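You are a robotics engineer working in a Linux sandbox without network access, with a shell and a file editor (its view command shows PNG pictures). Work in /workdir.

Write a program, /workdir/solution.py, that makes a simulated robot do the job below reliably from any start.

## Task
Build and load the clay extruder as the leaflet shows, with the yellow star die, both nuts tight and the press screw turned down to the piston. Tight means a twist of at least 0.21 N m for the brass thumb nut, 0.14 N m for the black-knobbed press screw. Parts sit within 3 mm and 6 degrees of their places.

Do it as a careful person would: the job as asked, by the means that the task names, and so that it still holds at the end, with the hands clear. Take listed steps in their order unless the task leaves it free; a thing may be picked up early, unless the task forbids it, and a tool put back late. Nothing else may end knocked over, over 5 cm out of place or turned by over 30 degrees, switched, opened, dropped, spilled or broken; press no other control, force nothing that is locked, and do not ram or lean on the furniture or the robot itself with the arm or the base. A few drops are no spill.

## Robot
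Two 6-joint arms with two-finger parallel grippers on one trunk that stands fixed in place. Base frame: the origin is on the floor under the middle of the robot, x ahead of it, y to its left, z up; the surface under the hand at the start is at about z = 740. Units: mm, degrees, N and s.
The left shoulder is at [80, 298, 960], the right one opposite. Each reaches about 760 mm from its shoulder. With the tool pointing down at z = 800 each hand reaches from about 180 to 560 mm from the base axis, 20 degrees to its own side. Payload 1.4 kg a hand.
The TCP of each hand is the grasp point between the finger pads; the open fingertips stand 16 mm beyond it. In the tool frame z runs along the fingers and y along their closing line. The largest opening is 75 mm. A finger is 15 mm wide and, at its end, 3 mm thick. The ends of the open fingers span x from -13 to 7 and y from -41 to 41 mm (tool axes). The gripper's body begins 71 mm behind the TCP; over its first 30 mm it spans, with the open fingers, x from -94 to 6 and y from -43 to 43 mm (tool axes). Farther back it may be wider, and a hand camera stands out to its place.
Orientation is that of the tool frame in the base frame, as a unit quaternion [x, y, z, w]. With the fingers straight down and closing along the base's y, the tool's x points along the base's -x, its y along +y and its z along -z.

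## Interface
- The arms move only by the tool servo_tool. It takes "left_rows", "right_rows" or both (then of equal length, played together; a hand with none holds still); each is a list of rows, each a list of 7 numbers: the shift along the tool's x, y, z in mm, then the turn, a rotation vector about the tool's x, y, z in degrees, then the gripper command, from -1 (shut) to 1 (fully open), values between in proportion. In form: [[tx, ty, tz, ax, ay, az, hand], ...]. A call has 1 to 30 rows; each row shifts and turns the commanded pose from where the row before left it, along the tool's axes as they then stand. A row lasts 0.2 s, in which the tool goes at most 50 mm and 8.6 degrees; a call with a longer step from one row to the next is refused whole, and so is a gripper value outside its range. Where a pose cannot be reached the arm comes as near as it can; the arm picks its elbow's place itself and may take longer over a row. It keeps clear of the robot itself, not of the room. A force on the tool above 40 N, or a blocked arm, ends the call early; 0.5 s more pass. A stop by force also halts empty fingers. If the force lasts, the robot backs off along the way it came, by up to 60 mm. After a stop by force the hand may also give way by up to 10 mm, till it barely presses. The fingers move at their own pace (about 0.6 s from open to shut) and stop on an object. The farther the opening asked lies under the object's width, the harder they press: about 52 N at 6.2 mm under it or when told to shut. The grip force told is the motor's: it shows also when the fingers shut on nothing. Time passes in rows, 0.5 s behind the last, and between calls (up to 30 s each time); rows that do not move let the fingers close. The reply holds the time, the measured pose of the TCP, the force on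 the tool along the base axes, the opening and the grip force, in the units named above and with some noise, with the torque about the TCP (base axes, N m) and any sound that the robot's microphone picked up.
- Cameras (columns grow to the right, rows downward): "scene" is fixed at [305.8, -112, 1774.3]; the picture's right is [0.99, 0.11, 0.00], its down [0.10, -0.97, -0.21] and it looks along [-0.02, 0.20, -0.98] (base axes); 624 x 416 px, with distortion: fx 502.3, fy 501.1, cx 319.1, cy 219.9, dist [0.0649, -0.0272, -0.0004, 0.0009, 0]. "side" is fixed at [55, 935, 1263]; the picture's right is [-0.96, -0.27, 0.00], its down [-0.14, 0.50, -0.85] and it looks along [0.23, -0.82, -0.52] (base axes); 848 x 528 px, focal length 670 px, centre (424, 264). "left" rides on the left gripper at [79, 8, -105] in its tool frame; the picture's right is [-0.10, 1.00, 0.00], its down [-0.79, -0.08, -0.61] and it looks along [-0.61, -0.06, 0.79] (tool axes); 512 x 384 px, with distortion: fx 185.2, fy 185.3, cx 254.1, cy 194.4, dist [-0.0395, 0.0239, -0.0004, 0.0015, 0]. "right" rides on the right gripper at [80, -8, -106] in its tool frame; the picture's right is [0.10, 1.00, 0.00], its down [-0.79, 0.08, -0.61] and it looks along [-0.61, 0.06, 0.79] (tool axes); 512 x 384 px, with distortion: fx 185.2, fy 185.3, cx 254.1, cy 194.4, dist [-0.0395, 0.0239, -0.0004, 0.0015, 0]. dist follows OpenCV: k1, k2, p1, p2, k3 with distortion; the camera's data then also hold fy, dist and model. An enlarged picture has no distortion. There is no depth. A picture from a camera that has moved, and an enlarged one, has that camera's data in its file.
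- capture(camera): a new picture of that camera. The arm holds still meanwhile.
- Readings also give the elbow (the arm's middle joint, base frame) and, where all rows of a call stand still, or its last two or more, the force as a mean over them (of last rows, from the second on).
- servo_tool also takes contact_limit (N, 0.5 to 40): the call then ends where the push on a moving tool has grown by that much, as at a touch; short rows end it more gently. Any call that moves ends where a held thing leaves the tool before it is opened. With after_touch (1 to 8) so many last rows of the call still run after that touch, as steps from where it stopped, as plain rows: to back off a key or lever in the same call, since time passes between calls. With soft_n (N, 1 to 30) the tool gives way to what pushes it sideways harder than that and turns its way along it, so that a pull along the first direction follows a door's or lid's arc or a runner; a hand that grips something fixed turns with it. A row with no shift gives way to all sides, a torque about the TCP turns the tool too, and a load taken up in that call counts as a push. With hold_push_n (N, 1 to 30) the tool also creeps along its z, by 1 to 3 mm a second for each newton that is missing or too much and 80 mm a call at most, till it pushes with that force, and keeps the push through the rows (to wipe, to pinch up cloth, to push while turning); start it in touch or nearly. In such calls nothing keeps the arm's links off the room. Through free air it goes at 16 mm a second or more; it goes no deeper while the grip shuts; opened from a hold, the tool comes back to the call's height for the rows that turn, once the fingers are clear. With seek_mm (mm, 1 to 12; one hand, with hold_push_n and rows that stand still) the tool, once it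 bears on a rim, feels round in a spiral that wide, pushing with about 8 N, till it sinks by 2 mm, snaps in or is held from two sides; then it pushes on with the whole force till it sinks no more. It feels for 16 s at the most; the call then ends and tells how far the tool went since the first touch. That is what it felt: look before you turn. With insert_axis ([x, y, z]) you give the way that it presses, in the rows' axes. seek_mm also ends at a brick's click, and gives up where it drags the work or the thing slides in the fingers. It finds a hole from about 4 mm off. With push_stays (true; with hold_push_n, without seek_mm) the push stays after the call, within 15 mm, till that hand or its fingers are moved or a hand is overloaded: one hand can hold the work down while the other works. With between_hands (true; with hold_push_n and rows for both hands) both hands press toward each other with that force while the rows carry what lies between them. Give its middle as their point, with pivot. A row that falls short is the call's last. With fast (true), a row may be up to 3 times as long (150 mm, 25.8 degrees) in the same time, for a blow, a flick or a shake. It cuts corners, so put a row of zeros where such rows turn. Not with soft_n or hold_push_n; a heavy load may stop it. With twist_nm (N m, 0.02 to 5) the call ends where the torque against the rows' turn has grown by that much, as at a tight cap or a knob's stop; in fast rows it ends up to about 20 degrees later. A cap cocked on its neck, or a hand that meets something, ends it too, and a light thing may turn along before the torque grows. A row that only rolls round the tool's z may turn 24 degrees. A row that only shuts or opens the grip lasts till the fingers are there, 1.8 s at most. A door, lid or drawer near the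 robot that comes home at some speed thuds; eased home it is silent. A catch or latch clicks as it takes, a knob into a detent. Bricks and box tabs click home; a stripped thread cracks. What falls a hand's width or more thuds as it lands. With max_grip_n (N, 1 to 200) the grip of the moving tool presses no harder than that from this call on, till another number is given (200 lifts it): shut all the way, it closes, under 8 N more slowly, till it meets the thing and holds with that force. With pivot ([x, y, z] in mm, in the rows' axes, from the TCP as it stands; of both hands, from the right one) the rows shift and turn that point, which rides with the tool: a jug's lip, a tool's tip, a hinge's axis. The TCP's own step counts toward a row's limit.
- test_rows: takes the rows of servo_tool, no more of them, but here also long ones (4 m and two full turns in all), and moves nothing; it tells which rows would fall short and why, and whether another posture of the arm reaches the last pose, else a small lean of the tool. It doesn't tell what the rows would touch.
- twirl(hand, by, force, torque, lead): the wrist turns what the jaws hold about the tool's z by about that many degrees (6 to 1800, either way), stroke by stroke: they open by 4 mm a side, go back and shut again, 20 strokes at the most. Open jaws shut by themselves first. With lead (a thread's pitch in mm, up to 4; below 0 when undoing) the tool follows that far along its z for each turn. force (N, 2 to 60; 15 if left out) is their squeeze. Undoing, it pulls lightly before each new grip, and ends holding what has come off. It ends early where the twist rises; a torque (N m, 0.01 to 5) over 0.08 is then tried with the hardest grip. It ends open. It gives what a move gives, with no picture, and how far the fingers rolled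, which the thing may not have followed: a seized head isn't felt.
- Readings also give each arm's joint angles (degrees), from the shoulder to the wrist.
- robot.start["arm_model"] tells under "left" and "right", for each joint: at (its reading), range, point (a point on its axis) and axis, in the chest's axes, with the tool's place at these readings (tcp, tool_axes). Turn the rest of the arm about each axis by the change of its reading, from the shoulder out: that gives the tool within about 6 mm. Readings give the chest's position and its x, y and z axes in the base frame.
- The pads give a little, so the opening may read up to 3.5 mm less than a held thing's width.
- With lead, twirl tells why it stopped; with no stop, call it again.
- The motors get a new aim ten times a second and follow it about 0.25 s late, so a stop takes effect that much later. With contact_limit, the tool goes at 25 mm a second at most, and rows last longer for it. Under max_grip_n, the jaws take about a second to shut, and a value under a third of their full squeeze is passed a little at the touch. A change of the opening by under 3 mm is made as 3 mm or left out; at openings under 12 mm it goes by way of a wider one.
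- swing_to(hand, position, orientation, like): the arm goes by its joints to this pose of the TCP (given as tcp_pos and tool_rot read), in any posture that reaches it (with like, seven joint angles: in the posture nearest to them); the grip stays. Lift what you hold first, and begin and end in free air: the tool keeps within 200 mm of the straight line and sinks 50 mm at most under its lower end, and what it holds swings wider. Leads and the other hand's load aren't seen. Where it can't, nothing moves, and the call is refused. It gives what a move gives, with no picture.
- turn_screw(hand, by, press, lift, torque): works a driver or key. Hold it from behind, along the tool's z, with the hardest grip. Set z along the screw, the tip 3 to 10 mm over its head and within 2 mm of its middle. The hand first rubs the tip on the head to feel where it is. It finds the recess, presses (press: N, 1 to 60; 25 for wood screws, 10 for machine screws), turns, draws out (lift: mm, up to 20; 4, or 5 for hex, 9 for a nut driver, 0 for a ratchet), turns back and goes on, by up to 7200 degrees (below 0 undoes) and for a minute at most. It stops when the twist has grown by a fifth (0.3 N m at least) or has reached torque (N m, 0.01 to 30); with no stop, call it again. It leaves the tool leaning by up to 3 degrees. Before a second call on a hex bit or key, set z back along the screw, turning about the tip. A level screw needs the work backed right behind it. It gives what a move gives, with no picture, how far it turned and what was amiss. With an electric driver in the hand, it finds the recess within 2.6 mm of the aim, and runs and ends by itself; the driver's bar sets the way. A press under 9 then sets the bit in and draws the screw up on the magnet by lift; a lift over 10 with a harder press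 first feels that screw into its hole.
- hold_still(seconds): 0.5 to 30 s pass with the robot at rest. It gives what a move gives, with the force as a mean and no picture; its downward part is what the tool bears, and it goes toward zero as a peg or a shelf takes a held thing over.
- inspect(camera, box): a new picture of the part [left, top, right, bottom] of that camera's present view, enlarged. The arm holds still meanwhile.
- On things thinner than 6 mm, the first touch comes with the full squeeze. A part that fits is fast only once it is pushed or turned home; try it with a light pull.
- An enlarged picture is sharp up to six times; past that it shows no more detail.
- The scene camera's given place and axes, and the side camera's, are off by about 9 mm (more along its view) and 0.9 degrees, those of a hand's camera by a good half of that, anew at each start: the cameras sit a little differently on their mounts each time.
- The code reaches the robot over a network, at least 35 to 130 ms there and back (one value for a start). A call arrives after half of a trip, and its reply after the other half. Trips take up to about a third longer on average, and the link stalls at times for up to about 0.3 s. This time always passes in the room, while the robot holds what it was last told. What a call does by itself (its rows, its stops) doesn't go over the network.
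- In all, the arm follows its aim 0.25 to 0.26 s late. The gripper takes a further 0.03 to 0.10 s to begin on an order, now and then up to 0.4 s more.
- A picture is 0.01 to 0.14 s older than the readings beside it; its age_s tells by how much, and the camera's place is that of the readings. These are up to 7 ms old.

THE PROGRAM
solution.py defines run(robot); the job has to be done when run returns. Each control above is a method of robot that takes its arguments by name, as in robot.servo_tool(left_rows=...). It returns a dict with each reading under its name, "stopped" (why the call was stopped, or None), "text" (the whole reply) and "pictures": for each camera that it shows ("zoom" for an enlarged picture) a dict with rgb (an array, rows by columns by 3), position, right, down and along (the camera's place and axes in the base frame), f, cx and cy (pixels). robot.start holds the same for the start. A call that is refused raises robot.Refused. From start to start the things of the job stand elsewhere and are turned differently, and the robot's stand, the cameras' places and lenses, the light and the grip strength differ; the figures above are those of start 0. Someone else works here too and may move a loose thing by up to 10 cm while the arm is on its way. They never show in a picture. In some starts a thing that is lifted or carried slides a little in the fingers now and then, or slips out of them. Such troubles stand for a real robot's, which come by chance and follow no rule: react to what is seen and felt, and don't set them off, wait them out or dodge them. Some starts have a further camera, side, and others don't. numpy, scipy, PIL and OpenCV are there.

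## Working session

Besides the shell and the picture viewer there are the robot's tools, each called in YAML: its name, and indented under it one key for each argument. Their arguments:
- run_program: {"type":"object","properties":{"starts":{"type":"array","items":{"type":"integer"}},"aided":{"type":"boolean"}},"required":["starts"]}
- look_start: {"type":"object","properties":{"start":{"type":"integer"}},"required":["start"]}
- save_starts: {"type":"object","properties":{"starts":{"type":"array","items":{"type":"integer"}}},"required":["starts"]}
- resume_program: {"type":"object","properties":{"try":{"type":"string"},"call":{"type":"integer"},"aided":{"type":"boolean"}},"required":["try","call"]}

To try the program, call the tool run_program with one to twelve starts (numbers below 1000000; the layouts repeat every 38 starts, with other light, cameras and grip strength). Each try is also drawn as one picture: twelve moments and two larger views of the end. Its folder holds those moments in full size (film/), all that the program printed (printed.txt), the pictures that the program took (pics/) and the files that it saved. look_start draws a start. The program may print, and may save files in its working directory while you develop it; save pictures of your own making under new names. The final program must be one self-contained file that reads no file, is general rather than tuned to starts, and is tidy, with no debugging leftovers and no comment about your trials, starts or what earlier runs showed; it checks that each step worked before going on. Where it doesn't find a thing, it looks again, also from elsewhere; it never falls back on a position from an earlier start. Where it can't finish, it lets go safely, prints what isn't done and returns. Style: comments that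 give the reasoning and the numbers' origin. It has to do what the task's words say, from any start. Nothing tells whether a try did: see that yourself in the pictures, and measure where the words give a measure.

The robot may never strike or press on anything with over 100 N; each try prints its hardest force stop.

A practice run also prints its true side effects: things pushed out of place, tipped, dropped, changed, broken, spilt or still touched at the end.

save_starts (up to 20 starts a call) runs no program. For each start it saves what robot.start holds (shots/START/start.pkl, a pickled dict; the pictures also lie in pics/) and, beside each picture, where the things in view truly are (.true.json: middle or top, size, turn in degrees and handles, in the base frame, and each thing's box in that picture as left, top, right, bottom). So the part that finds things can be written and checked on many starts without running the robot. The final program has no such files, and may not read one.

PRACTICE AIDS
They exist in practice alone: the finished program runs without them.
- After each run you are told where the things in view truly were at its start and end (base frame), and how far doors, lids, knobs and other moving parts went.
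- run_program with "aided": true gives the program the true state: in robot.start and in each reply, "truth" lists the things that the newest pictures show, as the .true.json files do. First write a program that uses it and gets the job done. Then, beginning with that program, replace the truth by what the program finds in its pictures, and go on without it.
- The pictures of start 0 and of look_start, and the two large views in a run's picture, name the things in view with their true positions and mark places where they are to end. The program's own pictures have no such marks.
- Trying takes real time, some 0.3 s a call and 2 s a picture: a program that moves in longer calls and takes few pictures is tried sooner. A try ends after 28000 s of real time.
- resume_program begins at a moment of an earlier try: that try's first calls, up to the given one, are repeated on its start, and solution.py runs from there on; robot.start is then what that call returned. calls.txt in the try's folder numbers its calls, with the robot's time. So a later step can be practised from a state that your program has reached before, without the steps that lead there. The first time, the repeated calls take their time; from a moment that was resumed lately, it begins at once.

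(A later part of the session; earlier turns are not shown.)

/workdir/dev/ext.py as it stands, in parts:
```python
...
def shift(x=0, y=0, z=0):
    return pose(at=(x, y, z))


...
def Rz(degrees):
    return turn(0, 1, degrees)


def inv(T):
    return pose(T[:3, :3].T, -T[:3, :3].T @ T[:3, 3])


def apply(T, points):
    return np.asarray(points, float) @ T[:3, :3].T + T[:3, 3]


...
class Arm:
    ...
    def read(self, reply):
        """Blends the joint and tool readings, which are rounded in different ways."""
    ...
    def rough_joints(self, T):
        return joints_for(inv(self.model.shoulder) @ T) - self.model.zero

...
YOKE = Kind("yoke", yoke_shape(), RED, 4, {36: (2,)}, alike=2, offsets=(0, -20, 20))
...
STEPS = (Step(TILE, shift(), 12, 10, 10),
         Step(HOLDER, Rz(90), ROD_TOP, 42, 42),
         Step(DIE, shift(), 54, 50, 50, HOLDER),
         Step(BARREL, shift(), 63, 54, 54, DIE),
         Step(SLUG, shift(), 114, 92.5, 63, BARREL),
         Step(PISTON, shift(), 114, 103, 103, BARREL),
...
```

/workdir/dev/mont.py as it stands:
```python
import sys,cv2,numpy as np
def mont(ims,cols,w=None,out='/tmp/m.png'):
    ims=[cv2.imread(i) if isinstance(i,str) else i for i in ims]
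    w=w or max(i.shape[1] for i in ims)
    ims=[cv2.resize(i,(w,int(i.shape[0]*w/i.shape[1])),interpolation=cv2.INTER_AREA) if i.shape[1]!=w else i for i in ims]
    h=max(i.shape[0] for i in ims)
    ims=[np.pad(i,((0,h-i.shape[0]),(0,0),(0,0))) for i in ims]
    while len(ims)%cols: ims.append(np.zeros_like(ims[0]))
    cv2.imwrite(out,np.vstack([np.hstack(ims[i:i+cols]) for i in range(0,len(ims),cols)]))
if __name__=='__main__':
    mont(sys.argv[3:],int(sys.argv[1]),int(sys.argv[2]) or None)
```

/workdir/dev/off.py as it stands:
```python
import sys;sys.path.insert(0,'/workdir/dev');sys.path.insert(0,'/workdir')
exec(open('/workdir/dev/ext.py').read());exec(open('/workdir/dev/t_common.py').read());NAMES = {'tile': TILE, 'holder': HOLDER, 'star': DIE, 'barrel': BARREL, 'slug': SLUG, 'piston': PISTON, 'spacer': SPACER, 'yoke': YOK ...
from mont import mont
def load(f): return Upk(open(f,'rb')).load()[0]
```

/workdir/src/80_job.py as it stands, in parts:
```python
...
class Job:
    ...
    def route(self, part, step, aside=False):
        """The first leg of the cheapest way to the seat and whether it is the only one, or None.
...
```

run_program:
  starts: [3,4,6,7,8,9,11,12,13,14,16,17]

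```text
start 3: the program ran to its end; ended at 1634 s after 914 calls; force stops 0; side effects: none; picture: runs/029_start3/film.png
truly, at the start (base frame, mm): white catch tile middle [299.0, -2.0, 758.0], turned -83.0 degrees; silver die holder middle [315.0, 461.0, 757.0], turned -107.0 degrees; yellow star die middle [536.0, 51.0, 758.0], turned -40.0 degrees; aluminium barrel middle [291.0, 218.0, 782.0], turned 130.0 degrees; terracotta clay slug middle [441.0, 339.0, 772.0], turned -52.0 degrees; black piston middle [564.0, 324.0, 752.0], turned 10.0 degrees; steel spacer tube middle [488.0, 230.0, 789.0], turned -90.0 degrees; steel spacer tube middle [488.0, 300.0, 789.0], turned -90.0 degrees; red yoke middle [348.0, -128.0, 759.0], turned -89.0 degrees; brass thumb nut middle [473.0, -239.0, 759.0], turned 45.0 degrees; brass thumb nut middle [319.0, -295.0, 759.0], turned -9.0 degrees; black-knobbed press screw middle [471.0, -68.0, 767.0], turned 165.0 degrees; green strip die middle [288.0, -85.0, 758.0], turned -90.0 degrees; blue coil die middle [288.0, 75.0, 758.0], turned -90.0 degrees; extruder parts board middle [388.0, 70.0, 761.0], turned -90.0 degrees; red extruder stand middle [433.0, 70.0, 827.0], turned -90.0 degrees
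truly, at the end (base frame, mm): white catch tile middle [434.0, 71.0, 767.0], turned 0.0 degrees; silver die holder middle [433.0, 72.0, 800.0], turned 90.0 degrees; yellow star die middle [434.0, 72.0, 808.0], turned 14.0 degrees; aluminium barrel middle [434.0, 72.0, 836.0], turned 70.0 degrees; terracotta clay slug middle [434.0, 72.0, 835.0], turned -67.0 degrees; black piston middle [435.0, 71.0, 867.0], turned -20.0 degrees; steel spacer tube middle [434.0, 128.0, 843.0], turned -100.0 degrees; steel spacer tube middle [433.0, 15.0, 843.0], turned -120.0 degrees; red yoke middle [433.0, 72.0, 888.0], turned -90.0 degrees; brass thumb nut middle [434.0, 129.0, 898.0], turned 85.0 degrees; brass thumb nut middle [434.0, 15.0, 898.0], turned 17.0 degrees; black-knobbed press screw middle [433.0, 72.0, 915.0], turned 132.0 degrees

start 4: the program ran to its end; ended at 2144 s after 1309 calls; force stops 0; side effects: ex screw on the floor; picture: runs/029_start4/film.png
truly, at the start (base frame, mm): white catch tile middle [293.0, 155.0, 758.0], turned -90.0 degrees; silver die holder middle [288.0, 316.0, 758.0], turned 83.0 degrees; yellow star die middle [530.0, 160.0, 758.0], turned 162.0 degrees; aluminium barrel middle [393.0, 235.0, 782.0], turned -90.0 degrees; terracotta clay slug middle [560.0, 361.0, 760.0], turned -7.0 degrees; black piston middle [367.0, 417.0, 764.0], turned -70.0 degrees; steel spacer tube middle [488.0, 230.0, 789.0], turned -90.0 degrees; steel spacer tube middle [488.0, 300.0, 789.0], turned -90.0 degrees; red yoke middle [422.0, -90.0, 759.0], turned -158.0 degrees; brass thumb nut middle [436.0, -200.0, 759.0], turned 79.0 degrees; brass thumb nut middle [273.0, -224.0, 759.0], turned 31.0 degrees; black-knobbed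 press screw middle [537.0, -5.0, 761.0], turned -16.0 degrees; green strip die middle [288.0, -85.0, 758.0], turned -90.0 degrees; blue coil die middle [288.0, 75.0, 758.0], turned -90.0 degrees; extruder parts board middle [388.0, 70.0, 761.0], turned -90.0 degrees; red extruder stand middle [433.0, 70.0, 827.0], turned -90.0 degrees
truly, at the end (base frame, mm): white catch tile middle [432.0, 71.0, 767.0], turned 0.0 degrees; silver die holder middle [432.0, 71.0, 800.0], turned -90.0 degrees; yellow star die middle [432.0, 71.0, 808.0], turned 177.0 degrees; aluminium barrel middle [433.0, 71.0, 836.0], turned -151.0 degrees; terracotta clay slug middle [433.0, 71.0, 835.0], turned -37.0 degrees; black piston middle [433.0, 71.0, 867.0], turned -114.0 degrees; steel spacer tube middle [433.0, 128.0, 843.0], turned -95.0 degrees; steel spacer tube middle [432.0, 14.0, 843.0], turned -127.0 degrees; red yoke middle [433.0, 71.0, 888.0], turned -90.0 degrees; brass thumb nut middle [433.0, 128.0, 898.0], turned 108.0 degrees; brass thumb nut middle [401.0, -37.0, 759.0], turned -37.0 degrees; black-knobbed press screw middle [73.0, 405.0, 36.0], turned 85.0 degrees
Setback with the thumb nut: the right arm was stopped: stopped in row 8 (right hand): the held thing left the tool; the commanded pose is now the measured one.
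Setback with the thumb nut: the left arm was stopped: stopped in row 6 (left hand): the held thing left the tool; the commanded pose is now the measured one.
Setback with the thumb nut: the thumb nut does not come into a good grip.
Setback with the thumb nut: the thumb nut does not come into a good grip.
Setback with the thumb nut: the thumb nut does not come into a good grip.
Setback with the thumb nut: the thumb nut does not come into a good grip.
Setback with the thumb nut: the left arm was stopped: stopped in row 4 (left hand): the held thing left the tool; the commanded pose is now the measured one.
Setback with the thumb nut: the left arm was stopped: stopped in row 4 (left hand): the held thing left the tool; the commanded pose is now the measured one.
Setback with the thumb nut: no grip takes the thumb nut to its place.
Setback with the thumb nut: no grip takes the thumb nut to its place.
Not done: thumb nut, press screw

start 6: the program ran to its end; ended at 718 s after 516 calls; force stops 0; side effects: ex yoke is still touched; ex yoke does not stay where it was left; picture: runs/029_start6/film.png
truly, at the start (base frame, mm): white catch tile middle [393.0, 155.0, 758.0], turned -90.0 degrees; silver die holder middle [398.0, 290.0, 758.0], turned -90.0 degrees; yellow star die middle [364.0, -161.0, 758.0], turned 172.0 degrees; aluminium barrel middle [509.0, 237.0, 782.0], turned 134.0 degrees; terracotta clay slug middle [470.0, 486.0, 760.0], turned -173.0 degrees; black piston middle [418.0, 407.0, 764.0], turned -117.0 degrees; steel spacer tube middle [588.0, 230.0, 789.0], turned -90.0 degrees; steel spacer tube middle [588.0, 300.0, 789.0], turned -90.0 degrees; red yoke middle [493.0, -121.0, 759.0], turned -89.0 degrees; brass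 thumb nut middle [397.0, -255.0, 759.0], turned -17.0 degrees; brass thumb nut middle [551.0, -189.0, 759.0], turned 10.0 degrees; black-knobbed press screw middle [570.0, -80.0, 767.0], turned -25.0 degrees; green strip die middle [388.0, -85.0, 758.0], turned -90.0 degrees
truly, at the end (base frame, mm): white catch tile middle [534.0, 70.0, 767.0], turned -90.0 degrees; silver die holder middle [533.0, 70.0, 800.0], turned -90.0 degrees; yellow star die middle [532.0, 69.0, 808.0], turned -166.0 degrees; aluminium barrel middle [532.0, 69.0, 836.0], turned 139.0 degrees; terracotta clay slug middle [533.0, 69.0, 835.0], turned 124.0 degrees; black piston middle [531.0, 70.0, 867.0], turned -162.0 degrees; steel spacer tube middle [534.0, 127.0, 843.0], turned -106.0 degrees; steel spacer tube middle [533.0, 13.0, 843.0], turned -127.0 degrees; red yoke middle [412.0, -198.0, 798.0], turned 134.0 degrees; brass thumb nut middle [397.0, -255.0, 759.0], turned -17.0 degrees; brass thumb nut middle [551.0, -189.0, 759.0], turned 10.0 degrees; black-knobbed press screw middle [573.0, -76.0, 767.0], turned 21.0 degrees; green strip die middle [388.0, -85.0, 758.0], turned -90.0 degrees; blue coil die middle [388.0, 75.0, 758.0], turned -90.0 degrees; extruder parts board middle [488.0, 70.0, 761.0], turned -90.0 degrees; red extruder stand middle [533.0, 70.0, 827.0], turned -90.0 degrees
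Setback with the yellow star die: the yellow star die is not where it was.
Setback with the barrel: the left arm was stopped: stopped in row 6 (left hand): the held thing left the tool; the commanded pose is now the measured one.
Setback with the barrel: something is in the left hand's way.
Setback with the yoke: the left arm was stopped: stopped in row 9 (left hand): the arm was blocked; the commanded pose is now the measured one.
Setback with the yoke: the left arm was stopped: stopped in row 8 (left hand): the arm was blocked; the commanded pose is now the measured one.
Setback with the yoke: the left arm was stopped: stopped in row 8 (left hand): the arm was blocked; the commanded pose is now the measured one.
Setback with the yoke: the left arm was stopped: stopped in row 8 (left hand): the arm was blocked; the commanded pose is now the measured one.
Setback with the yoke: the left arm was stopped: stopped in row 8 (left hand): the arm was blocked; the commanded pose is now the measured one.
Setback with the yoke: the left arm was stopped: stopped in row 4 (left hand): the arm was blocked; the commanded pose is now the measured one.
Setback with the yoke: the left arm was stopped: stopped in row 4 (left hand): the arm was blocked; the commanded pose is now the measured one.
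Setback with the yoke: the left arm was stopped: stopped in row 4 (left hand): the arm was blocked; the commanded pose is now the measured one.
Setback with the yoke: the left arm was stopped: stopped in row 5 (left hand): the arm was blocked; the commanded pose is now the measured one.
Setback with the yoke: the left arm was stopped: stopped in row 4 (left hand): the arm was blocked; the commanded pose is now the measured one.
Setback while clearing the hands: the left arm was stopped: stopped in row 4 (left hand): the arm was blocked; the commanded pose is now the measured one.
Setback while clearing the hands: the left arm was stopped: stopped in row 5 (left hand): the arm was blocked; the commanded pose is now the measured one.
Setback while clearing the hands: the left arm was stopped: stopped in row 4 (left hand): the arm was blocked; the commanded pose is now the measured one.
Not done: yoke, thumb nut, thumb nut, press screw

start 7: the program ran to its end; ended at 1281 s after 880 calls; force stops 0; side effects: none; picture: runs/029_start7/film.png
truly, at the start (base frame, mm): white catch tile middle [393.0, 155.0, 758.0], turned -90.0 degrees; silver die holder middle [398.0, 327.0, 758.0], turned -111.0 degrees; yellow star die middle [388.0, -5.0, 758.0], turned -90.0 degrees; aluminium barrel middle [520.0, 246.0, 782.0], turned 107.0 degrees; terracotta clay slug middle [387.0, 492.0, 759.0], turned 4.0 degrees; black piston middle [615.0, 406.0, 764.0], turned -115.0 degrees; steel spacer tube middle [588.0, 230.0, 789.0], turned -90.0 degrees; steel spacer tube middle [588.0, 300.0, 789.0], turned -90.0 degrees; red yoke middle [453.0, -150.0, 759.0], turned 87.0 degrees; brass thumb nut middle [388.0, -170.0, 759.0], turned -90.0 degrees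; brass thumb nut middle [545.0, -250.0, 759.0], turned -36.0 degrees; black-knobbed press screw middle [631.0, -141.0, 767.0], turned 92.0 degrees; green strip die middle [388.0, -85.0, 758.0], turned -90.0 degrees
truly, at the end (base frame, mm): white catch tile middle [530.0, 73.0, 767.0], turned -90.0 degrees; silver die holder middle [529.0, 74.0, 800.0], turned 90.0 degrees; yellow star die middle [528.0, 73.0, 808.0], turned -44.0 degrees; aluminium barrel middle [528.0, 73.0, 836.0], turned 108.0 degrees; terracotta clay slug middle [528.0, 72.0, 835.0], turned -77.0 degrees; black piston middle [529.0, 73.0, 867.0], turned -160.0 degrees; steel spacer tube middle [530.0, 130.0, 843.0], turned -85.0 degrees; steel spacer tube middle [529.0, 16.0, 843.0], turned -120.0 degrees; red yoke middle [530.0, 74.0, 888.0], turned 90.0 degrees; brass thumb nut middle [529.0, 130.0, 898.0], turned -42.0 degrees; brass thumb nut middle [529.0, 16.0, 898.0], turned -33.0 degrees; black-knobbed press screw middle [689.0, -121.0, 755.0], turned -104.0 degrees
Setback with the press screw: the press screw is not where it was.
Setback with the press screw: the stand is not where it was.
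Setback with the press screw: no grip takes the press screw to its place.
Setback with the press screw: no grip takes the press screw to its place.
Setback with the press screw: no grip takes the press screw to its place.
Setback with the press screw: no grip takes the press screw to its place.
Setback with the press screw: no grip takes the press screw to its place.
Setback with the press screw: no grip takes the press screw to its place.
Setback with the press screw: no grip takes the press screw to its place.
Setback with the press screw: no grip takes the press screw to its place.
Not done: press screw

start 8: the program ran to its end; ended at 1509 s after 871 calls; force stops 0; side effects: none; picture: runs/029_start8/film.png
truly, at the start (base frame, mm): white catch tile middle [293.0, 155.0, 758.0], turned -90.0 degrees; silver die holder middle [506.0, 417.0, 758.0], turned 90.0 degrees; yellow star die middle [288.0, -5.0, 758.0], turned -90.0 degrees; aluminium barrel middle [393.0, 235.0, 782.0], turned -90.0 degrees; terracotta clay slug middle [316.0, 283.0, 772.0], turned -40.0 degrees; black piston middle [422.0, 390.0, 764.0], turned -45.0 degrees; steel spacer tube middle [488.0, 230.0, 789.0], turned -90.0 degrees; steel spacer tube middle [488.0, 300.0, 789.0], turned -90.0 degrees; red yoke middle [373.0, -145.0, 759.0], turned -90.0 degrees; brass thumb nut middle [535.0, -200.0, 759.0], turned -71.0 degrees; brass thumb nut middle [470.0, -227.0, 759.0], turned -116.0 degrees; black-knobbed press screw middle [471.0, -67.0, 767.0], turned 170.0 degrees; green strip die middle [288.0, -85.0, 758.0], turned -90.0 degrees; blue coil die middle [288.0, 75.0, 758.0], turned -90.0 degrees; extruder parts board middle [388.0, 70.0, 761.0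], turned -90.0 degrees; red extruder stand middle [433.0, 70.0, 827.0], turned -90.0 degrees
truly, at the end (base frame, mm): white catch tile middle [430.0, 70.0, 767.0], turned -92.0 degrees; silver die holder middle [430.0, 70.0, 800.0], turned -92.0 degrees; yellow star die middle [430.0, 70.0, 808.0], turned -34.0 degrees; aluminium barrel middle [430.0, 70.0, 836.0], turned -152.0 degrees; terracotta clay slug middle [430.0, 71.0, 835.0], turned -71.0 degrees; black piston middle [430.0, 70.0, 867.0], turned -92.0 degrees; steel spacer tube middle [432.0, 126.0, 843.0], turned -103.0 degrees; steel spacer tube middle [428.0, 13.0, 843.0], turned -122.0 degrees; red yoke middle [430.0, 70.0, 888.0], turned -92.0 degrees; brass thumb nut middle [432.0, 127.0, 898.0], turned -47.0 degrees; brass thumb nut middle [428.0, 13.0, 898.0], turned -92.0 degrees; black-knobbed press screw middle [430.0, 70.0, 915.0], turned -139.0 degrees

start 9: the program ran to its end; ended at 1592 s after 956 calls; force stops 0; side effects: none; picture: runs/029_start9/film.png
truly, at the start (base frame, mm): white catch tile middle [324.0, 198.0, 758.0], turned 37.0 degrees; silver die holder middle [278.0, 321.0, 758.0], turned -126.0 degrees; yellow star die middle [537.0, 15.0, 758.0], turned 105.0 degrees; aluminium barrel middle [393.0, 285.0, 782.0], turned -90.0 degrees; terracotta clay slug middle [456.0, 441.0, 772.0], turned -165.0 degrees; black piston middle [381.0, 488.0, 764.0], turned 83.0 degrees; steel spacer tube middle [488.0, 280.0, 789.0], turned -90.0 degrees; steel spacer tube middle [488.0, 350.0, 789.0], turned -90.0 degrees; red yoke middle [363.0, -108.0, 759.0], turned 87.0 degrees; brass thumb nut middle [461.0, -185.0, 759.0], turned 4.0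 degrees; brass thumb nut middle [260.0, -168.0, 759.0], turned -172.0 degrees; black-knobbed press screw middle [529.0, -80.0, 767.0], turned 106.0 degrees; green strip die middle [288.0, -35.0, 758.0], turned -90.0 degrees; blue coil die middle [288.0, 125.0, 758.0], turned -90.0 degrees; extruder parts board middle [388.0, 120.0, 761.0], turned -90.0 degrees; red extruder stand middle [433.0, 120.0, 827.0], turned -90.0 degrees
truly, at the end (base frame, mm): white catch tile middle [433.0, 121.0, 767.0], turned 89.0 degrees; silver die holder middle [433.0, 121.0, 800.0], turned 89.0 degrees; yellow star die middle [433.0, 121.0, 808.0], turned 162.0 degrees; aluminium barrel middle [433.0, 121.0, 836.0], turned -166.0 degrees; terracotta clay slug middle [432.0, 121.0, 835.0], turned 149.0 degrees; black piston middle [433.0, 121.0, 867.0], turned 23.0 degrees; steel spacer tube middle [434.0, 178.0, 843.0], turned -106.0 degrees; steel spacer tube middle [432.0, 63.0, 843.0], turned -121.0 degrees; red yoke middle [433.0, 121.0, 888.0], turned 89.0 degrees; brass thumb nut middle [434.0, 178.0, 898.0], turned 31.0 degrees; brass thumb nut middle [432.0, 64.0, 898.0], turned -134.0 degrees; black-knobbed press screw middle [433.0, 121.0, 915.0], turned -71.0 degrees
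Setback with the press screw: the press screw is not where it was.
Setback with the press screw: the stand is not where it was.

start 11: the program ran to its end; ended at 1519 s after 946 calls; force stops 0; side effects: none; picture: runs/029_start11/film.png
truly, at the start (base frame, mm): white catch tile middle [376.0, 158.0, 758.0], turned 167.0 degrees; silver die holder middle [417.0, 456.0, 757.0], turned 9.0 degrees; yellow star die middle [531.0, -73.0, 758.0], turned 25.0 degrees; aluminium barrel middle [443.0, 235.0, 782.0], turned -90.0 degrees; terracotta clay slug middle [400.0, 323.0, 772.0], turned -169.0 degrees; black piston middle [555.0, 373.0, 764.0], turned 84.0 degrees; steel spacer tube middle [538.0, 230.0, 789.0], turned -90.0 degrees; steel spacer tube middle [538.0, 300.0, 789.0], turned -90.0 degrees; red yoke middle [423.0, -145.0, 759.0], turned -90.0 degrees; brass thumb nut middle [345.0, -289.0, 759.0], turned -121.0 degrees; brass thumb nut middle [516.0, -207.0, 759.0], turned 144.0 degrees; black-knobbed press screw middle [572.0, 129.0, 767.0], turned -122.0 degrees; green strip die middle [338.0, -85.0, 758.0], turned -90.0 degrees; blue coil die middle [338.0, 75.0, 758.0], turned -90.0 degrees; extruder parts board middle [438.0, 70.0, 761.0], turned -90.0 degrees; red extruder stand middle [483.0, 70.0, 827.0], turned -90.0 degrees
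truly, at the end (base frame, mm): white catch tile middle [482.0, 70.0, 767.0], turned 179.0 degrees; silver die holder middle [482.0, 70.0, 800.0], turned -90.0 degrees; yellow star die middle [481.0, 71.0, 808.0], turned -48.0 degrees; aluminium barrel middle [481.0, 71.0, 836.0], turned -136.0 degrees; terracotta clay slug middle [481.0, 73.0, 835.0], turned 158.0 degrees; black piston middle [481.0, 71.0, 867.0], turned 52.0 degrees; steel spacer tube middle [482.0, 127.0, 843.0], turned -99.0 degrees; steel spacer tube middle [483.0, 12.0, 843.0], turned -120.0 degrees; red yoke middle [483.0, 70.0, 888.0], turned -90.0 degrees; brass thumb nut middle [483.0, 13.0, 898.0], turned -96.0 degrees; brass thumb nut middle [483.0, 127.0, 898.0], turned 169.0 degrees; black-knobbed press screw middle [612.0, 77.0, 760.0], turned 100.0 degrees
Setback with the press screw: the press screw is not where it was.
Setback with the press screw: the fingers missed the press screw.
Setback with the press screw: the fingers missed the press screw.
Setback with the press screw: the fingers missed the press screw.
Setback with the press screw: something is in the left hand's way.
Setback with the press screw: the fingers missed the press screw.
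Setback with the press screw: the fingers missed the press screw.
Setback with the press screw: the fingers missed the press screw.
Setback with the press screw: the fingers missed the press screw.
Setback with the press screw: the fingers missed the press screw.
Not done: press screw

start 12: the program ran to its end; ended at 1526 s after 871 calls; force stops 0; side effects: none; picture: runs/029_start12/film.png
truly, at the start (base frame, mm): white catch tile middle [270.0, 164.0, 758.0], turned -81.0 degrees; silver die holder middle [272.0, 284.0, 758.0], turned 123.0 degrees; yellow star die middle [288.0, -5.0, 758.0], turned -90.0 degrees; aluminium barrel middle [393.0, 235.0, 782.0], turned -90.0 degrees; terracotta clay slug middle [429.0, 493.0, 760.0], turned 160.0 degrees; black piston middle [375.0, 377.0, 764.0], turned -163.0 degrees; steel spacer tube middle [488.0, 230.0, 789.0], turned -90.0 degrees; steel spacer tube middle [488.0, 300.0, 789.0], turned -90.0 degrees; red yoke middle [373.0, -145.0, 759.0], turned -90.0 degrees; brass thumb nut middle [458.0, -206.0, 759.0], turned -162.0 degrees; brass thumb nut middle [257.0, -301.0, 759.0], turned 69.0 degrees; black-knobbed press screw middle [513.0, 161.0, 767.0], turned 114.0 degrees; green strip die middle [288.0, -85.0, 758.0], turned -90.0 degrees; blue coil die middle [288.0, 75.0, 758.0], turned -90.0 degrees; extruder parts board middle [388.0, 70.0, 761.0], turned -90.0 degrees; red extruder stand middle [433.0, 70.0, 827.0], turned -90.0 degrees
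truly, at the end (base frame, mm): white catch tile middle [433.0, 72.0, 767.0], turned -90.0 degrees; silver die holder middle [433.0, 72.0, 800.0], turned 90.0 degrees; yellow star die middle [432.0, 72.0, 808.0], turned -45.0 degrees; aluminium barrel middle [432.0, 72.0, 836.0], turned -179.0 degrees; terracotta clay slug middle [431.0, 73.0, 835.0], turned 91.0 degrees; black piston middle [432.0, 72.0, 867.0], turned 152.0 degrees; steel spacer tube middle [432.0, 128.0, 843.0], turned -99.0 degrees; steel spacer tube middle [433.0, 14.0, 843.0], turned -120.0 degrees; red yoke middle [432.0, 72.0, 888.0], turned -90.0 degrees; brass thumb nut middle [432.0, 129.0, 898.0], turned -135.0 degrees; brass thumb nut middle [433.0, 15.0, 898.0], turned 64.0 degrees; black-knobbed press screw middle [432.0, 72.0, 915.0], turned 172.0 degrees
Setback with the barrel: the barrel is not where it was.

start 13: the program ran to its end; ended at 1510 s after 877 calls; force stops 0; side effects: none; picture: runs/029_start13/film.png
truly, at the start (base frame, mm): white catch tile middle [293.0, 105.0, 758.0], turned -90.0 degrees; silver die holder middle [486.0, 350.0, 758.0], turned -64.0 degrees; yellow star die middle [288.0, -55.0, 758.0], turned -90.0 degrees; aluminium barrel middle [420.0, 188.0, 782.0], turned -62.0 degrees; terracotta clay slug middle [360.0, 264.0, 772.0], turned -15.0 degrees; black piston middle [225.0, 221.0, 759.0], turned -133.0 degrees; steel spacer tube middle [488.0, 180.0, 789.0], turned -90.0 degrees; steel spacer tube middle [488.0, 250.0, 789.0], turned -90.0 degrees; red yoke middle [373.0, -195.0, 759.0], turned -90.0 degrees; brass thumb nut middle [267.0, -337.0, 759.0], turned 126.0 degrees; brass thumb nut middle [335.0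, -301.0, 759.0], turned 4.0 degrees; black-knobbed press screw middle [444.0, -123.0, 767.0], turned 1.0 degrees; green strip die middle [288.0, -135.0, 758.0], turned -90.0 degrees; blue coil die middle [288.0, 25.0, 758.0], turned -90.0 degrees; red extruder stand middle [433.0, 20.0, 827.0], turned -90.0 degrees; extruder parts board middle [388.0, 20.0, 761.0], turned -90.0 degrees
truly, at the end (base frame, mm): white catch tile middle [431.0, 20.0, 767.0], turned -1.0 degrees; silver die holder middle [430.0, 20.0, 800.0], turned -91.0 degrees; yellow star die middle [430.0, 21.0, 808.0], turned -30.0 degrees; aluminium barrel middle [431.0, 21.0, 836.0], turned -109.0 degrees; terracotta clay slug middle [430.0, 21.0, 835.0], turned -46.0 degrees; black piston middle [431.0, 21.0, 867.0], turned -62.0 degrees; steel spacer tube middle [432.0, 77.0, 843.0], turned -106.0 degrees; steel spacer tube middle [430.0, -37.0, 843.0], turned -136.0 degrees; red yoke middle [431.0, 19.0, 888.0], turned -91.0 degrees; brass thumb nut middle [430.0, -37.0, 898.0], turned -140.0 degrees; brass thumb nut middle [432.0, 77.0, 898.0], turned 64.0 degrees; black-knobbed press screw middle [431.0, 19.0, 915.0], turned 131.0 degrees
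Setback with the yoke: the yoke is not where it was.

start 14: the program ran to its end; ended at 1914 s after 1494 calls; force stops 0; side effects: none; picture: runs/029_start14/film.png
truly, at the start (base frame, mm): white catch tile middle [407.0, 223.0, 758.0], turned -37.0 degrees; silver die holder middle [396.0, 386.0, 758.0], turned 105.0 degrees; yellow star die middle [424.0, 34.0, 758.0], turned -144.0 degrees; aluminium barrel middle [493.0, 285.0, 782.0], turned -90.0 degrees; terracotta clay slug middle [486.0, 546.0, 759.0], turned -175.0 degrees; black piston middle [664.0, 388.0, 752.0], turned -65.0 degrees; steel spacer tube middle [588.0, 280.0, 789.0], turned -90.0 degrees; steel spacer tube middle [588.0, 350.0, 789.0], turned -90.0 degrees; red yoke middle [473.0, -95.0, 759.0], turned -90.0 degrees; brass thumb nut middle [556.0, -156.0, 759.0], turned 55.0 degrees; brass thumb nut middle [421.0, -175.0, 759.0], turned 5.0 degrees; black-knobbed press screw middle [689.0, -94.0, 755.0], turned -100.0 degrees; green strip die middle [388.0, -35.0, 758.0], turned -90.0 degrees; blue coil die middle [388.0, 125.0, 758.0], turned -90.0 degrees; extruder parts board middle [488.0, 120.0, 761.0], turned -90.0 degrees; red extruder stand middle [533.0, 120.0, 827.0], turned -90.0 degrees
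truly, at the end (base frame, mm): white catch tile middle [533.0, 121.0, 769.0], turned 0.0 degrees; silver die holder middle [396.0, 386.0, 758.0], turned 105.0 degrees; yellow star die middle [371.0, 210.0, 758.0], turned -129.0 degrees; aluminium barrel middle [521.0, 269.0, 782.0], turned -92.0 degrees; terracotta clay slug middle [486.0, 546.0, 759.0], turned -175.0 degrees; black piston middle [664.0, 388.0, 752.0], turned -65.0 degrees; steel spacer tube middle [452.0, 388.0, 789.0], turned -75.0 degrees; steel spacer tube middle [588.0, 350.0, 789.0], turned -90.0 degrees; red yoke middle [473.0, -95.0, 759.0], turned -90.0 degrees; brass thumb nut middle [556.0, -156.0, 759.0], turned 55.0 degrees; brass thumb nut middle [421.0, -175.0, 759.0], turned 5.0 degrees; black-knobbed press screw middle [689.0, -94.0, 755.0], turned -100.0 degrees
Setback with the white tile: the white tile does not sit right.
Setback with the white tile: the white tile does not come into a good grip.
Setback with the white tile: the white tile does not come into a good grip.
Setback with the white tile: the white tile does not come into a good grip.
Setback with the white tile: the white tile does not come into a good grip.
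Setback with the white tile: the white tile does not come into a good grip.
Setback with the white tile: the white tile does not come into a good grip.
Setback with the white tile: the white tile does not come into a good grip.
Setback with the white tile: the white tile does not come into a good grip.
Setback with the white tile: the white tile does not come into a good grip.
Not done: white tile, die holder, yellow star die, barrel, clay slug, piston, spacer, spacer, yoke, thumb nut, thumb nut, press screw

start 16: the program ran to its end; ended at 1702 s after 956 calls; force stops 0; side effects: none; picture: runs/029_start16/film.png
truly, at the start (base frame, mm): white catch tile middle [393.0, 255.0, 758.0], turned -90.0 degrees; silver die holder middle [367.0, 379.0, 758.0], turned 64.0 degrees; yellow star die middle [359.0, 90.0, 758.0], turned 10.0 degrees; aluminium barrel middle [493.0, 335.0, 782.0], turned -90.0 degrees; terracotta clay slug middle [515.0, 480.0, 772.0], turned -160.0 degrees; black piston middle [459.0, 561.0, 759.0], turned 30.0 degrees; steel spacer tube middle [588.0, 330.0, 789.0], turned -90.0 degrees; steel spacer tube middle [588.0, 400.0, 789.0], turned -90.0 degrees; red yoke middle [454.0, -46.0, 759.0], turned -180.0 degrees; brass thumb nut middle [384.0, -224.0, 754.0], turned 3.0 degrees; brass thumb nut middle [491.0, -144.0, 759.0], turned -81.0 degrees; black-knobbed press screw middle [458.0, 37.0, 767.0], turned -107.0 degrees; green strip die middle [388.0, 15.0, 758.0], turned -90.0 degrees; blue coil die middle [388.0, 175.0, 758.0], turned -90.0 degrees; extruder parts board middle [488.0, 170.0, 761.0], turned -90.0 degrees; red extruder stand middle [533.0, 170.0, 827.0], turned -90.0 degrees
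truly, at the end (base frame, mm): white catch tile middle [530.0, 170.0, 767.0], turned -90.0 degrees; silver die holder middle [529.0, 171.0, 800.0], turned -90.0 degrees; yellow star die middle [528.0, 170.0, 808.0], turned 46.0 degrees; aluminium barrel middle [527.0, 171.0, 836.0], turned -153.0 degrees; terracotta clay slug middle [528.0, 172.0, 835.0], turned 156.0 degrees; black piston middle [527.0, 171.0, 867.0], turned -40.0 degrees; steel spacer tube middle [529.0, 227.0, 843.0], turned -105.0 degrees; steel spacer tube middle [529.0, 114.0, 843.0], turned -119.0 degrees; red yoke middle [529.0, 171.0, 888.0], turned 90.0 degrees; brass thumb nut middle [529.0, 113.0, 898.0], turned -163.0 degrees; brass thumb nut middle [529.0, 227.0, 898.0], turned -58.0 degrees; black-knobbed press screw middle [529.0, 171.0, 915.0], turned -94.0 degrees
Setback with the white tile: a pose is out of reach.
Setback with the white tile: a pose is out of reach.

start 17: the program ran to its end; ended at 8 s after 3 calls; force stops 0; side effects: none; picture: runs/029_start17/film.png
truly, at the start (base frame, mm): white catch tile middle [296.0, 87.0, 758.0], turned -40.0 degrees; silver die holder middle [270.0, 303.0, 758.0], turned 80.0 degrees; yellow star die middle [333.0, -106.0, 758.0], turned 58.0 degrees; aluminium barrel middle [393.0, 135.0, 782.0], turned -90.0 degrees; terracotta clay slug middle [520.0, 274.0, 772.0], turned 6.0 degrees; black piston middle [447.0, 275.0, 764.0], turned 19.0 degrees; steel spacer tube middle [488.0, 130.0, 789.0], turned -90.0 degrees; steel spacer tube middle [488.0, 200.0, 789.0], turned -90.0 degrees; red yoke middle [406.0, -245.0, 759.0], turned -94.0 degrees; brass thumb nut middle [258.0, -270.0, 759.0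], turned -120.0 degrees; brass thumb nut middle [515.0, -293.0, 759.0], turned -176.0 degrees; black-knobbed press screw middle [579.0, -285.0, 755.0], turned 91.0 degrees; blue coil die middle [288.0, -25.0, 758.0], turned -90.0 degrees; green strip die middle [288.0, -185.0, 758.0], turned -90.0 degrees; extruder parts board middle [388.0, -30.0, 761.0], turned -90.0 degrees; red extruder stand middle [433.0, -30.0, 827.0], turned -90.0 degrees
truly, at the end (base frame, mm): white catch tile middle [296.0, 87.0, 758.0], turned -40.0 degrees; silver die holder middle [270.0, 303.0, 758.0], turned 80.0 degrees; yellow star die middle [333.0, -106.0, 758.0], turned 58.0 degrees; aluminium barrel middle [393.0, 135.0, 782.0], turned -90.0 degrees; terracotta clay slug middle [520.0, 274.0, 772.0], turned 6.0 degrees; black piston middle [447.0, 275.0, 764.0], turned 19.0 degrees; steel spacer tube middle [488.0, 130.0, 789.0], turned -90.0 degrees; steel spacer tube middle [488.0, 200.0, 789.0], turned -90.0 degrees; red yoke middle [406.0, -245.0, 759.0], turned -94.0 degrees; brass thumb nut middle [258.0, -270.0, 759.0], turned -120.0 degrees; brass thumb nut middle [515.0, -293.0, 759.0], turned -176.0 degrees; black-knobbed press screw middle [579.0, -285.0, 755.0], turned 91.0 degrees
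Could not begin: the stand is not in view.
Not done: white tile, die holder, yellow star die, barrel, clay slug, piston, spacer, spacer, yoke, thumb nut, thumb nut, press screw
```

```bash
cd /workdir
cat dev/lg.py; grep -n -E "SETBACK|ROUTE|gripped|measure|askew|BLOCKED|SOUND" runs/029_start6/log.txt | tail -32 | cut -c1-230
```

```text
"""lg.py run from to : log lines between call numbers; lg.py run : only headlines"""
import sys,re
L=open(f'/workdir/runs/{sys.argv[1]}/log.txt').read().split('\n')
def cl(l): return re.sub(r' +',' ',re.sub(r'^\[(\d+) (\d+)s \d+r\]',r'\1',l)).replace('[ ','[').replace(' ]',']').replace('np.float64','')[:int(sys.argv[4]) if len(sys.argv)>4 else 190]
for l in L:
    m=re.match(r'\[(\d+) ',l)
    if len(sys.argv)>3:
        if not m or int(sys.argv[2])<=int(m[1])<=int(sys.argv[3]): 
            if l: print(cl(l))
    elif re.search('ROUTE|SETBACK|SOUND|placed|STROKES|Trace|Error',l): print(cl(l))
123:[278 374s 474r] ROUTE barrel left 2.06 55 [ -5.     0.    51.75   0.   -30.     0.  ] [  0.05  -3.78 109.33] True
124:[280 383s 479r]   measure barrel 0.78 176.0 [-0.08 -1.79 -0.79] 0.1
127:[291 396s 488r]   gripped 55 54.1 [-1.35 -0.64  1.68 -0.13 -0.5   0.26]
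144:[322 433s 538r] ROUTE clay slug left 4.36 38 [ -3.83   0.    40.92   0.   -22.5    0.  ] [ -3.38   1.68 132.82] True
145:[324 437s 541r]   measure clay slug 0.66 109.5 [ 0.02 -0.15  0.58] 0.1
148:[334 450s 548r]   gripped 38 37.3 [ 0.84  0.27  1.07 -0.26 -0.14  0.  ]
166:[364 485s 601r] ROUTE piston left 4.3 38.6 [ -3.83   0.    30.42   0.   -22.5    0.  ] [ -2.59   1.17 133.61] True
167:[366 490s 605r]   measure piston 0.54 103.6 [-0.78  0.18  0.27] 0.14
170:[371 497s 611r]   gripped 38.6 37.3 [-0.07 -0.48  0.93  0.05 -0.48 -0.05]
186:[398 528s 654r] ROUTE spacer left 1.92 15.6 [ -3.83   0.    64.92   0.   -22.5    0.  ] [ -2.88  56.13 119.38] True
187:[400 531s 657r]   measure spacer 0.77 100.0 [0.96 0.21 0.1 ] 0.32
190:[404 537s 662r]   gripped 15.6 15.2 [-0.59 -0.02  0.35 -0.21 -0.07  0.12]
207:[431 572s 737r] ROUTE spacer left 2.69 15.6 [ -5.     0.    64.75   0.   -30.     0.  ] [ -4.3  -55.07 118.63] True
208:[433 575s 739r]   measure spacer 0.75 100.0 [0.53 0.32 0.43] 0.56
211:[438 581s 744r]   gripped 15.6 15.2 [ 1.68 -1.13 -0.17 -0.11 -0.01  0.13]
230:[466 618s 818r] ROUTE yoke right 0.62 36 [-1.31  0.   18.39  0.   -7.5   0.  ] [-120.92 -269.08   18.39] False
231:[469 630s 825r]   measure yoke 0.78 212.6 [0.38 2.08 0.4 ] 0.17
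234:[480 644s 835r]   gripped 36 35.6 [ 0.51 -2.04  0.3   0.08 -0.14 -0.15]
236:[492 664s 862r] ROUTE yoke left 3.23 36 [-25.     0.    18.75   0.   -30.     0.  ] [  0.76  25.17 146.85] True
237:[496 678s 870r]   measure yoke 0.79 213.1 [-1.64 -0.4   0.12] 0.16
240:[503 688s 877r]   gripped 36 35.6 [-0.91  0.54 -0.38  0.17 -0.12  0.09]
241:[504 691s 882r]    TEXT stopped in row 9 (left hand): the arm was blocked; the commanded pose is now the measured one
242:[504 691s 882r] SETBACK the left arm was stopped: stopped in row 9 (left hand): the arm was blocked; the commanded pose is now the measured one
243:[505 694s 886r] SETBACK the left arm was stopped: stopped in row 8 (left hand): the arm was blocked; the commanded pose is now the measured one
244:[506 697s 888r] SETBACK the left arm was stopped: stopped in row 8 (left hand): the arm was blocked; the commanded pose is now the measured one
245:[507 700s 890r] SETBACK the left arm was stopped: stopped in row 8 (left hand): the arm was blocked; the commanded pose is now the measured one
246:[508 702s 892r] SETBACK the left arm was stopped: stopped in row 8 (left hand): the arm was blocked; the commanded pose is now the measured one
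247:[509 704s 894r] SETBACK the left arm was stopped: stopped in row 4 (left hand): the arm was blocked; the commanded pose is now the measured one
248:[510 706s 896r] SETBACK the left arm was stopped: stopped in row 4 (left hand): the arm was blocked; the commanded pose is now the measured one
249:[511 708s 897r] SETBACK the left arm was stopped: stopped in row 4 (left hand): the arm was blocked; the commanded pose is now the measured one
250:[512 710s 899r] SETBACK the left arm was stopped: stopped in row 5 (left hand): the arm was blocked; the commanded pose is now the measured one
251:[513 712s 900r] SETBACK the left arm was stopped: stopped in row 4 (left hand): the arm was blocked; the commanded pose is now the measured one
```

```bash
cd /workdir && ls runs/029_start17 runs/029_start17/pics runs/029_start17/fits; cat runs/029_start17/log.txt; python3 dev/mont.py 2 620 runs/029_start17/fits/*.jpg
```

```text
runs/029_start17:
calls.txt
film
film.png
fits
log.txt
pics
printed.txt
solution.py

runs/029_start17/fits:
0003_1_bench.jpg
0003_2_bench.jpg

runs/029_start17/pics:
000_left.json
000_left.png
000_right.json
000_right.png
000_scene.json
000_scene.png
000_side.json
000_side.png
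004_zoom.json
004_zoom.png
[3 8s 7r] END
```

View /tmp/m.png

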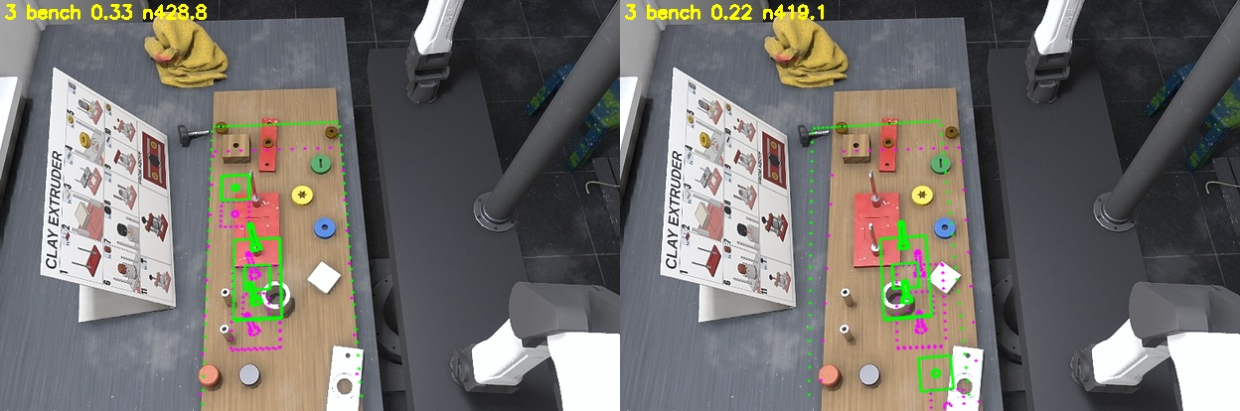

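```bash
cd /workdir && python3 dev/lg.py 029_start6 480 505; sed -n '500,507p' runs/029_start6/calls.txt | cut -c1-250; ls runs/029_start6/film; python3 - <<'E'
exec(open('/workdir/dev/off.py').read())
import glob
print(sorted(glob.glob('/workdir/runs/029_start6/ck_*')))
job=load('/workdir/runs/029_start6/ck_466.pkl')
arm=job.arms[0]
part=[p for p in job.loose if p.kind is YOKE][0]
part.place=shift(-120,-270)@Rz(134)
leg,d=job.route(part,STEPS[8]); print(leg.cost,leg.arm.name,arm.rough_joints(leg.start),arm.rough_joints(shift(z=45)@leg.start))
E
```

```text
480 gripped 36 35.6 [0.51 -2.04 0.3 0.08 -0.14 -0.15]
485 hand 35.6 0.75 0.75 [0.23 0.42 -0.04 0.14 0.49 0.43] foot [0.39 0.38 -0.05]
492 ROUTE yoke left 3.23 36 [-25. 0. 18.75 0. -30. 0.] [0.76 25.17 146.85] True
496 measure yoke 0.79 213.1 [-1.64 -0.4 0.12] 0.16
500 settled 3 [0.44 -0. -0.44 0.03 -0.27 -0.28]
502 settled 0 [0.47 0.65 0.78 -0.08 -0.14 -0.16]
503 gripped 36 35.6 [-0.91 0.54 -0.38 0.17 -0.12 0.09]
504 TEXT stopped in row 9 (left hand): the arm was blocked; the commanded pose is now the measured one
504 SETBACK the left arm was stopped: stopped in row 9 (left hand): the arm was blocked; the commanded pose is now the measured one
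505 SETBACK the left arm was stopped: stopped in row 8 (left hand): the arm was blocked; the commanded pose is now the measured one
500 684.0 s servo_tool
501 685.5 s servo_tool
502 686.9 s servo_tool
503 688.4 s servo_tool
504 691.3 s servo_tool
505 694.1 s servo_tool
506 696.8 s servo_tool
507 699.5 s servo_tool
00_0s.png
01_35s.png
02_61s.png
03_101s.png
04_128s.png
05_167s.png
06_217s.png
07_276s.png
08_343s.png
09_475s.png
10_590s.png
11_718s.png
['/workdir/runs/029_start6/ck_105.pkl', '/workdir/runs/029_start6/ck_147.pkl', '/workdir/runs/029_start6/ck_217.pkl', '/workdir/runs/029_start6/ck_322.pkl', '/workdir/runs/029_start6/ck_364.pkl', '/workdir/runs/029_start6/ck_398.pkl', '/workdir/runs/029_start6/ck_431.pkl', '/workdir/runs/029_start6/ck_466.pkl', '/workdir/runs/029_start6/ck_63.pkl']
3.2211704363658784 left [-58.19  61.7  -30.53 -67.29   5.06  10.63] [-58.08  58.26 -34.41 -59.97   5.    10.53]
```

View /workdir/runs/029_start6/film.png

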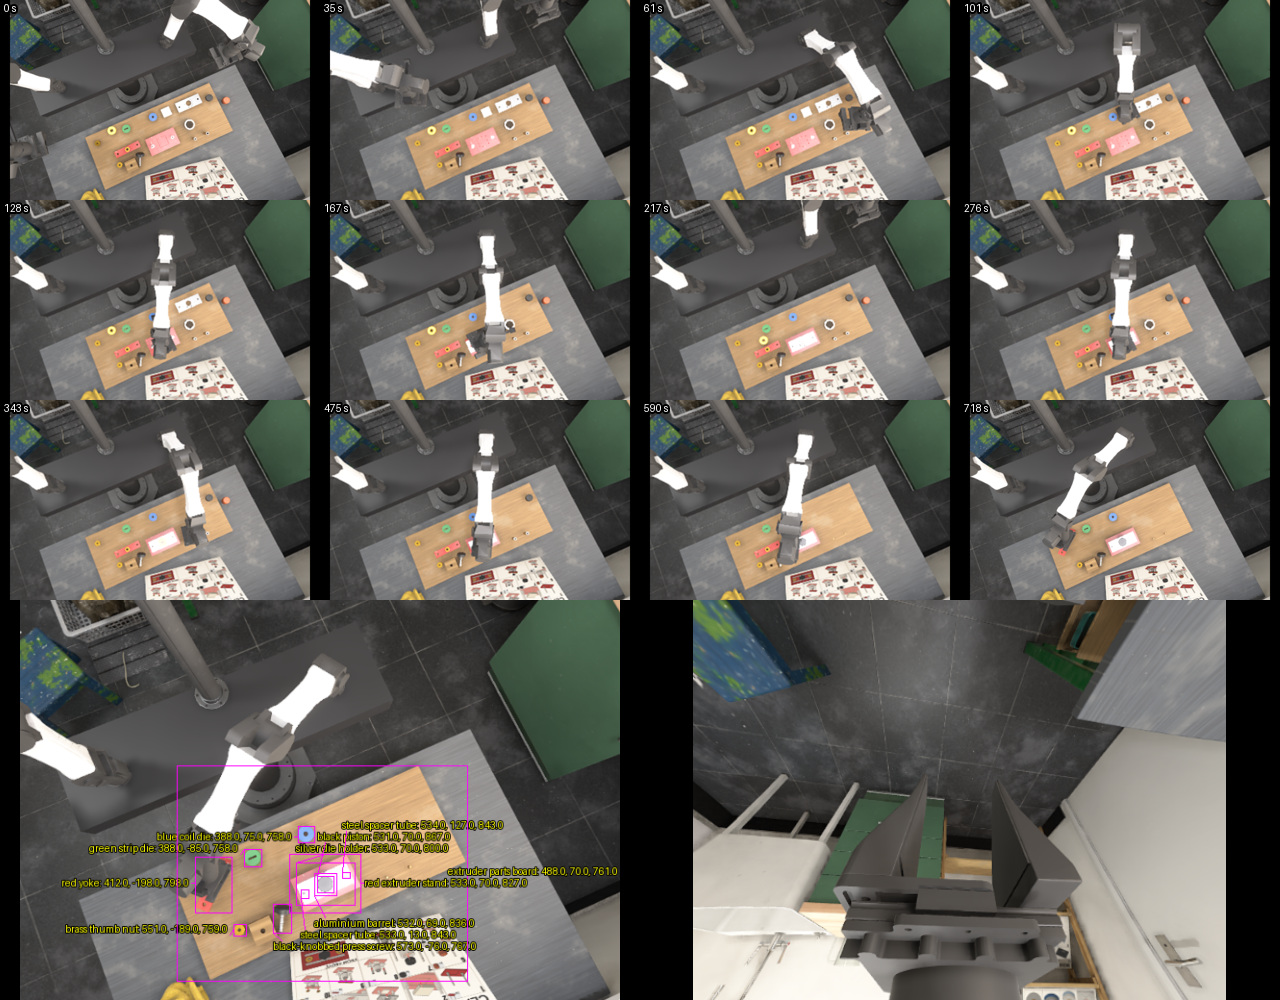

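```bash
cd /workdir && cp solution.py /tmp/solution_029.py && cat > solution.py <<'E'
import numpy as np
from scipy.spatial.transform import Rotation as R
def run(robot):
    r=robot.start; p0=np.array(r['left_tcp_pos']); cmd=0
    def up(dz,n,**k):
        nonlocal r,cmd
        v=R.from_quat(r['left_tool_rot']).inv().apply([0,0,dz])
        r=robot.servo_tool(left_rows=[[*map(float,v),0,0,0,-1]]*n,**k); cmd+=dz*n
        z=r['left_tcp_pos'][2]-p0[2]
        print(dz,n,'cmd',cmd,'z',round(z,1),np.round(np.array(r['left_tcp_pos'])-p0,1)[:2],r['left_ft_force'],r['left_joint angles'],(r['stopped'] or '')[:60])
        if r['stopped']: cmd=z
    for i in range(14): up(4,1)
    up(0,8); up(2,10); up(-5,6); up(5,10); up(-10,5); up(12,5); up(-12,5); up(25,3); up(0,10)
E
```

```text
(no output)
```

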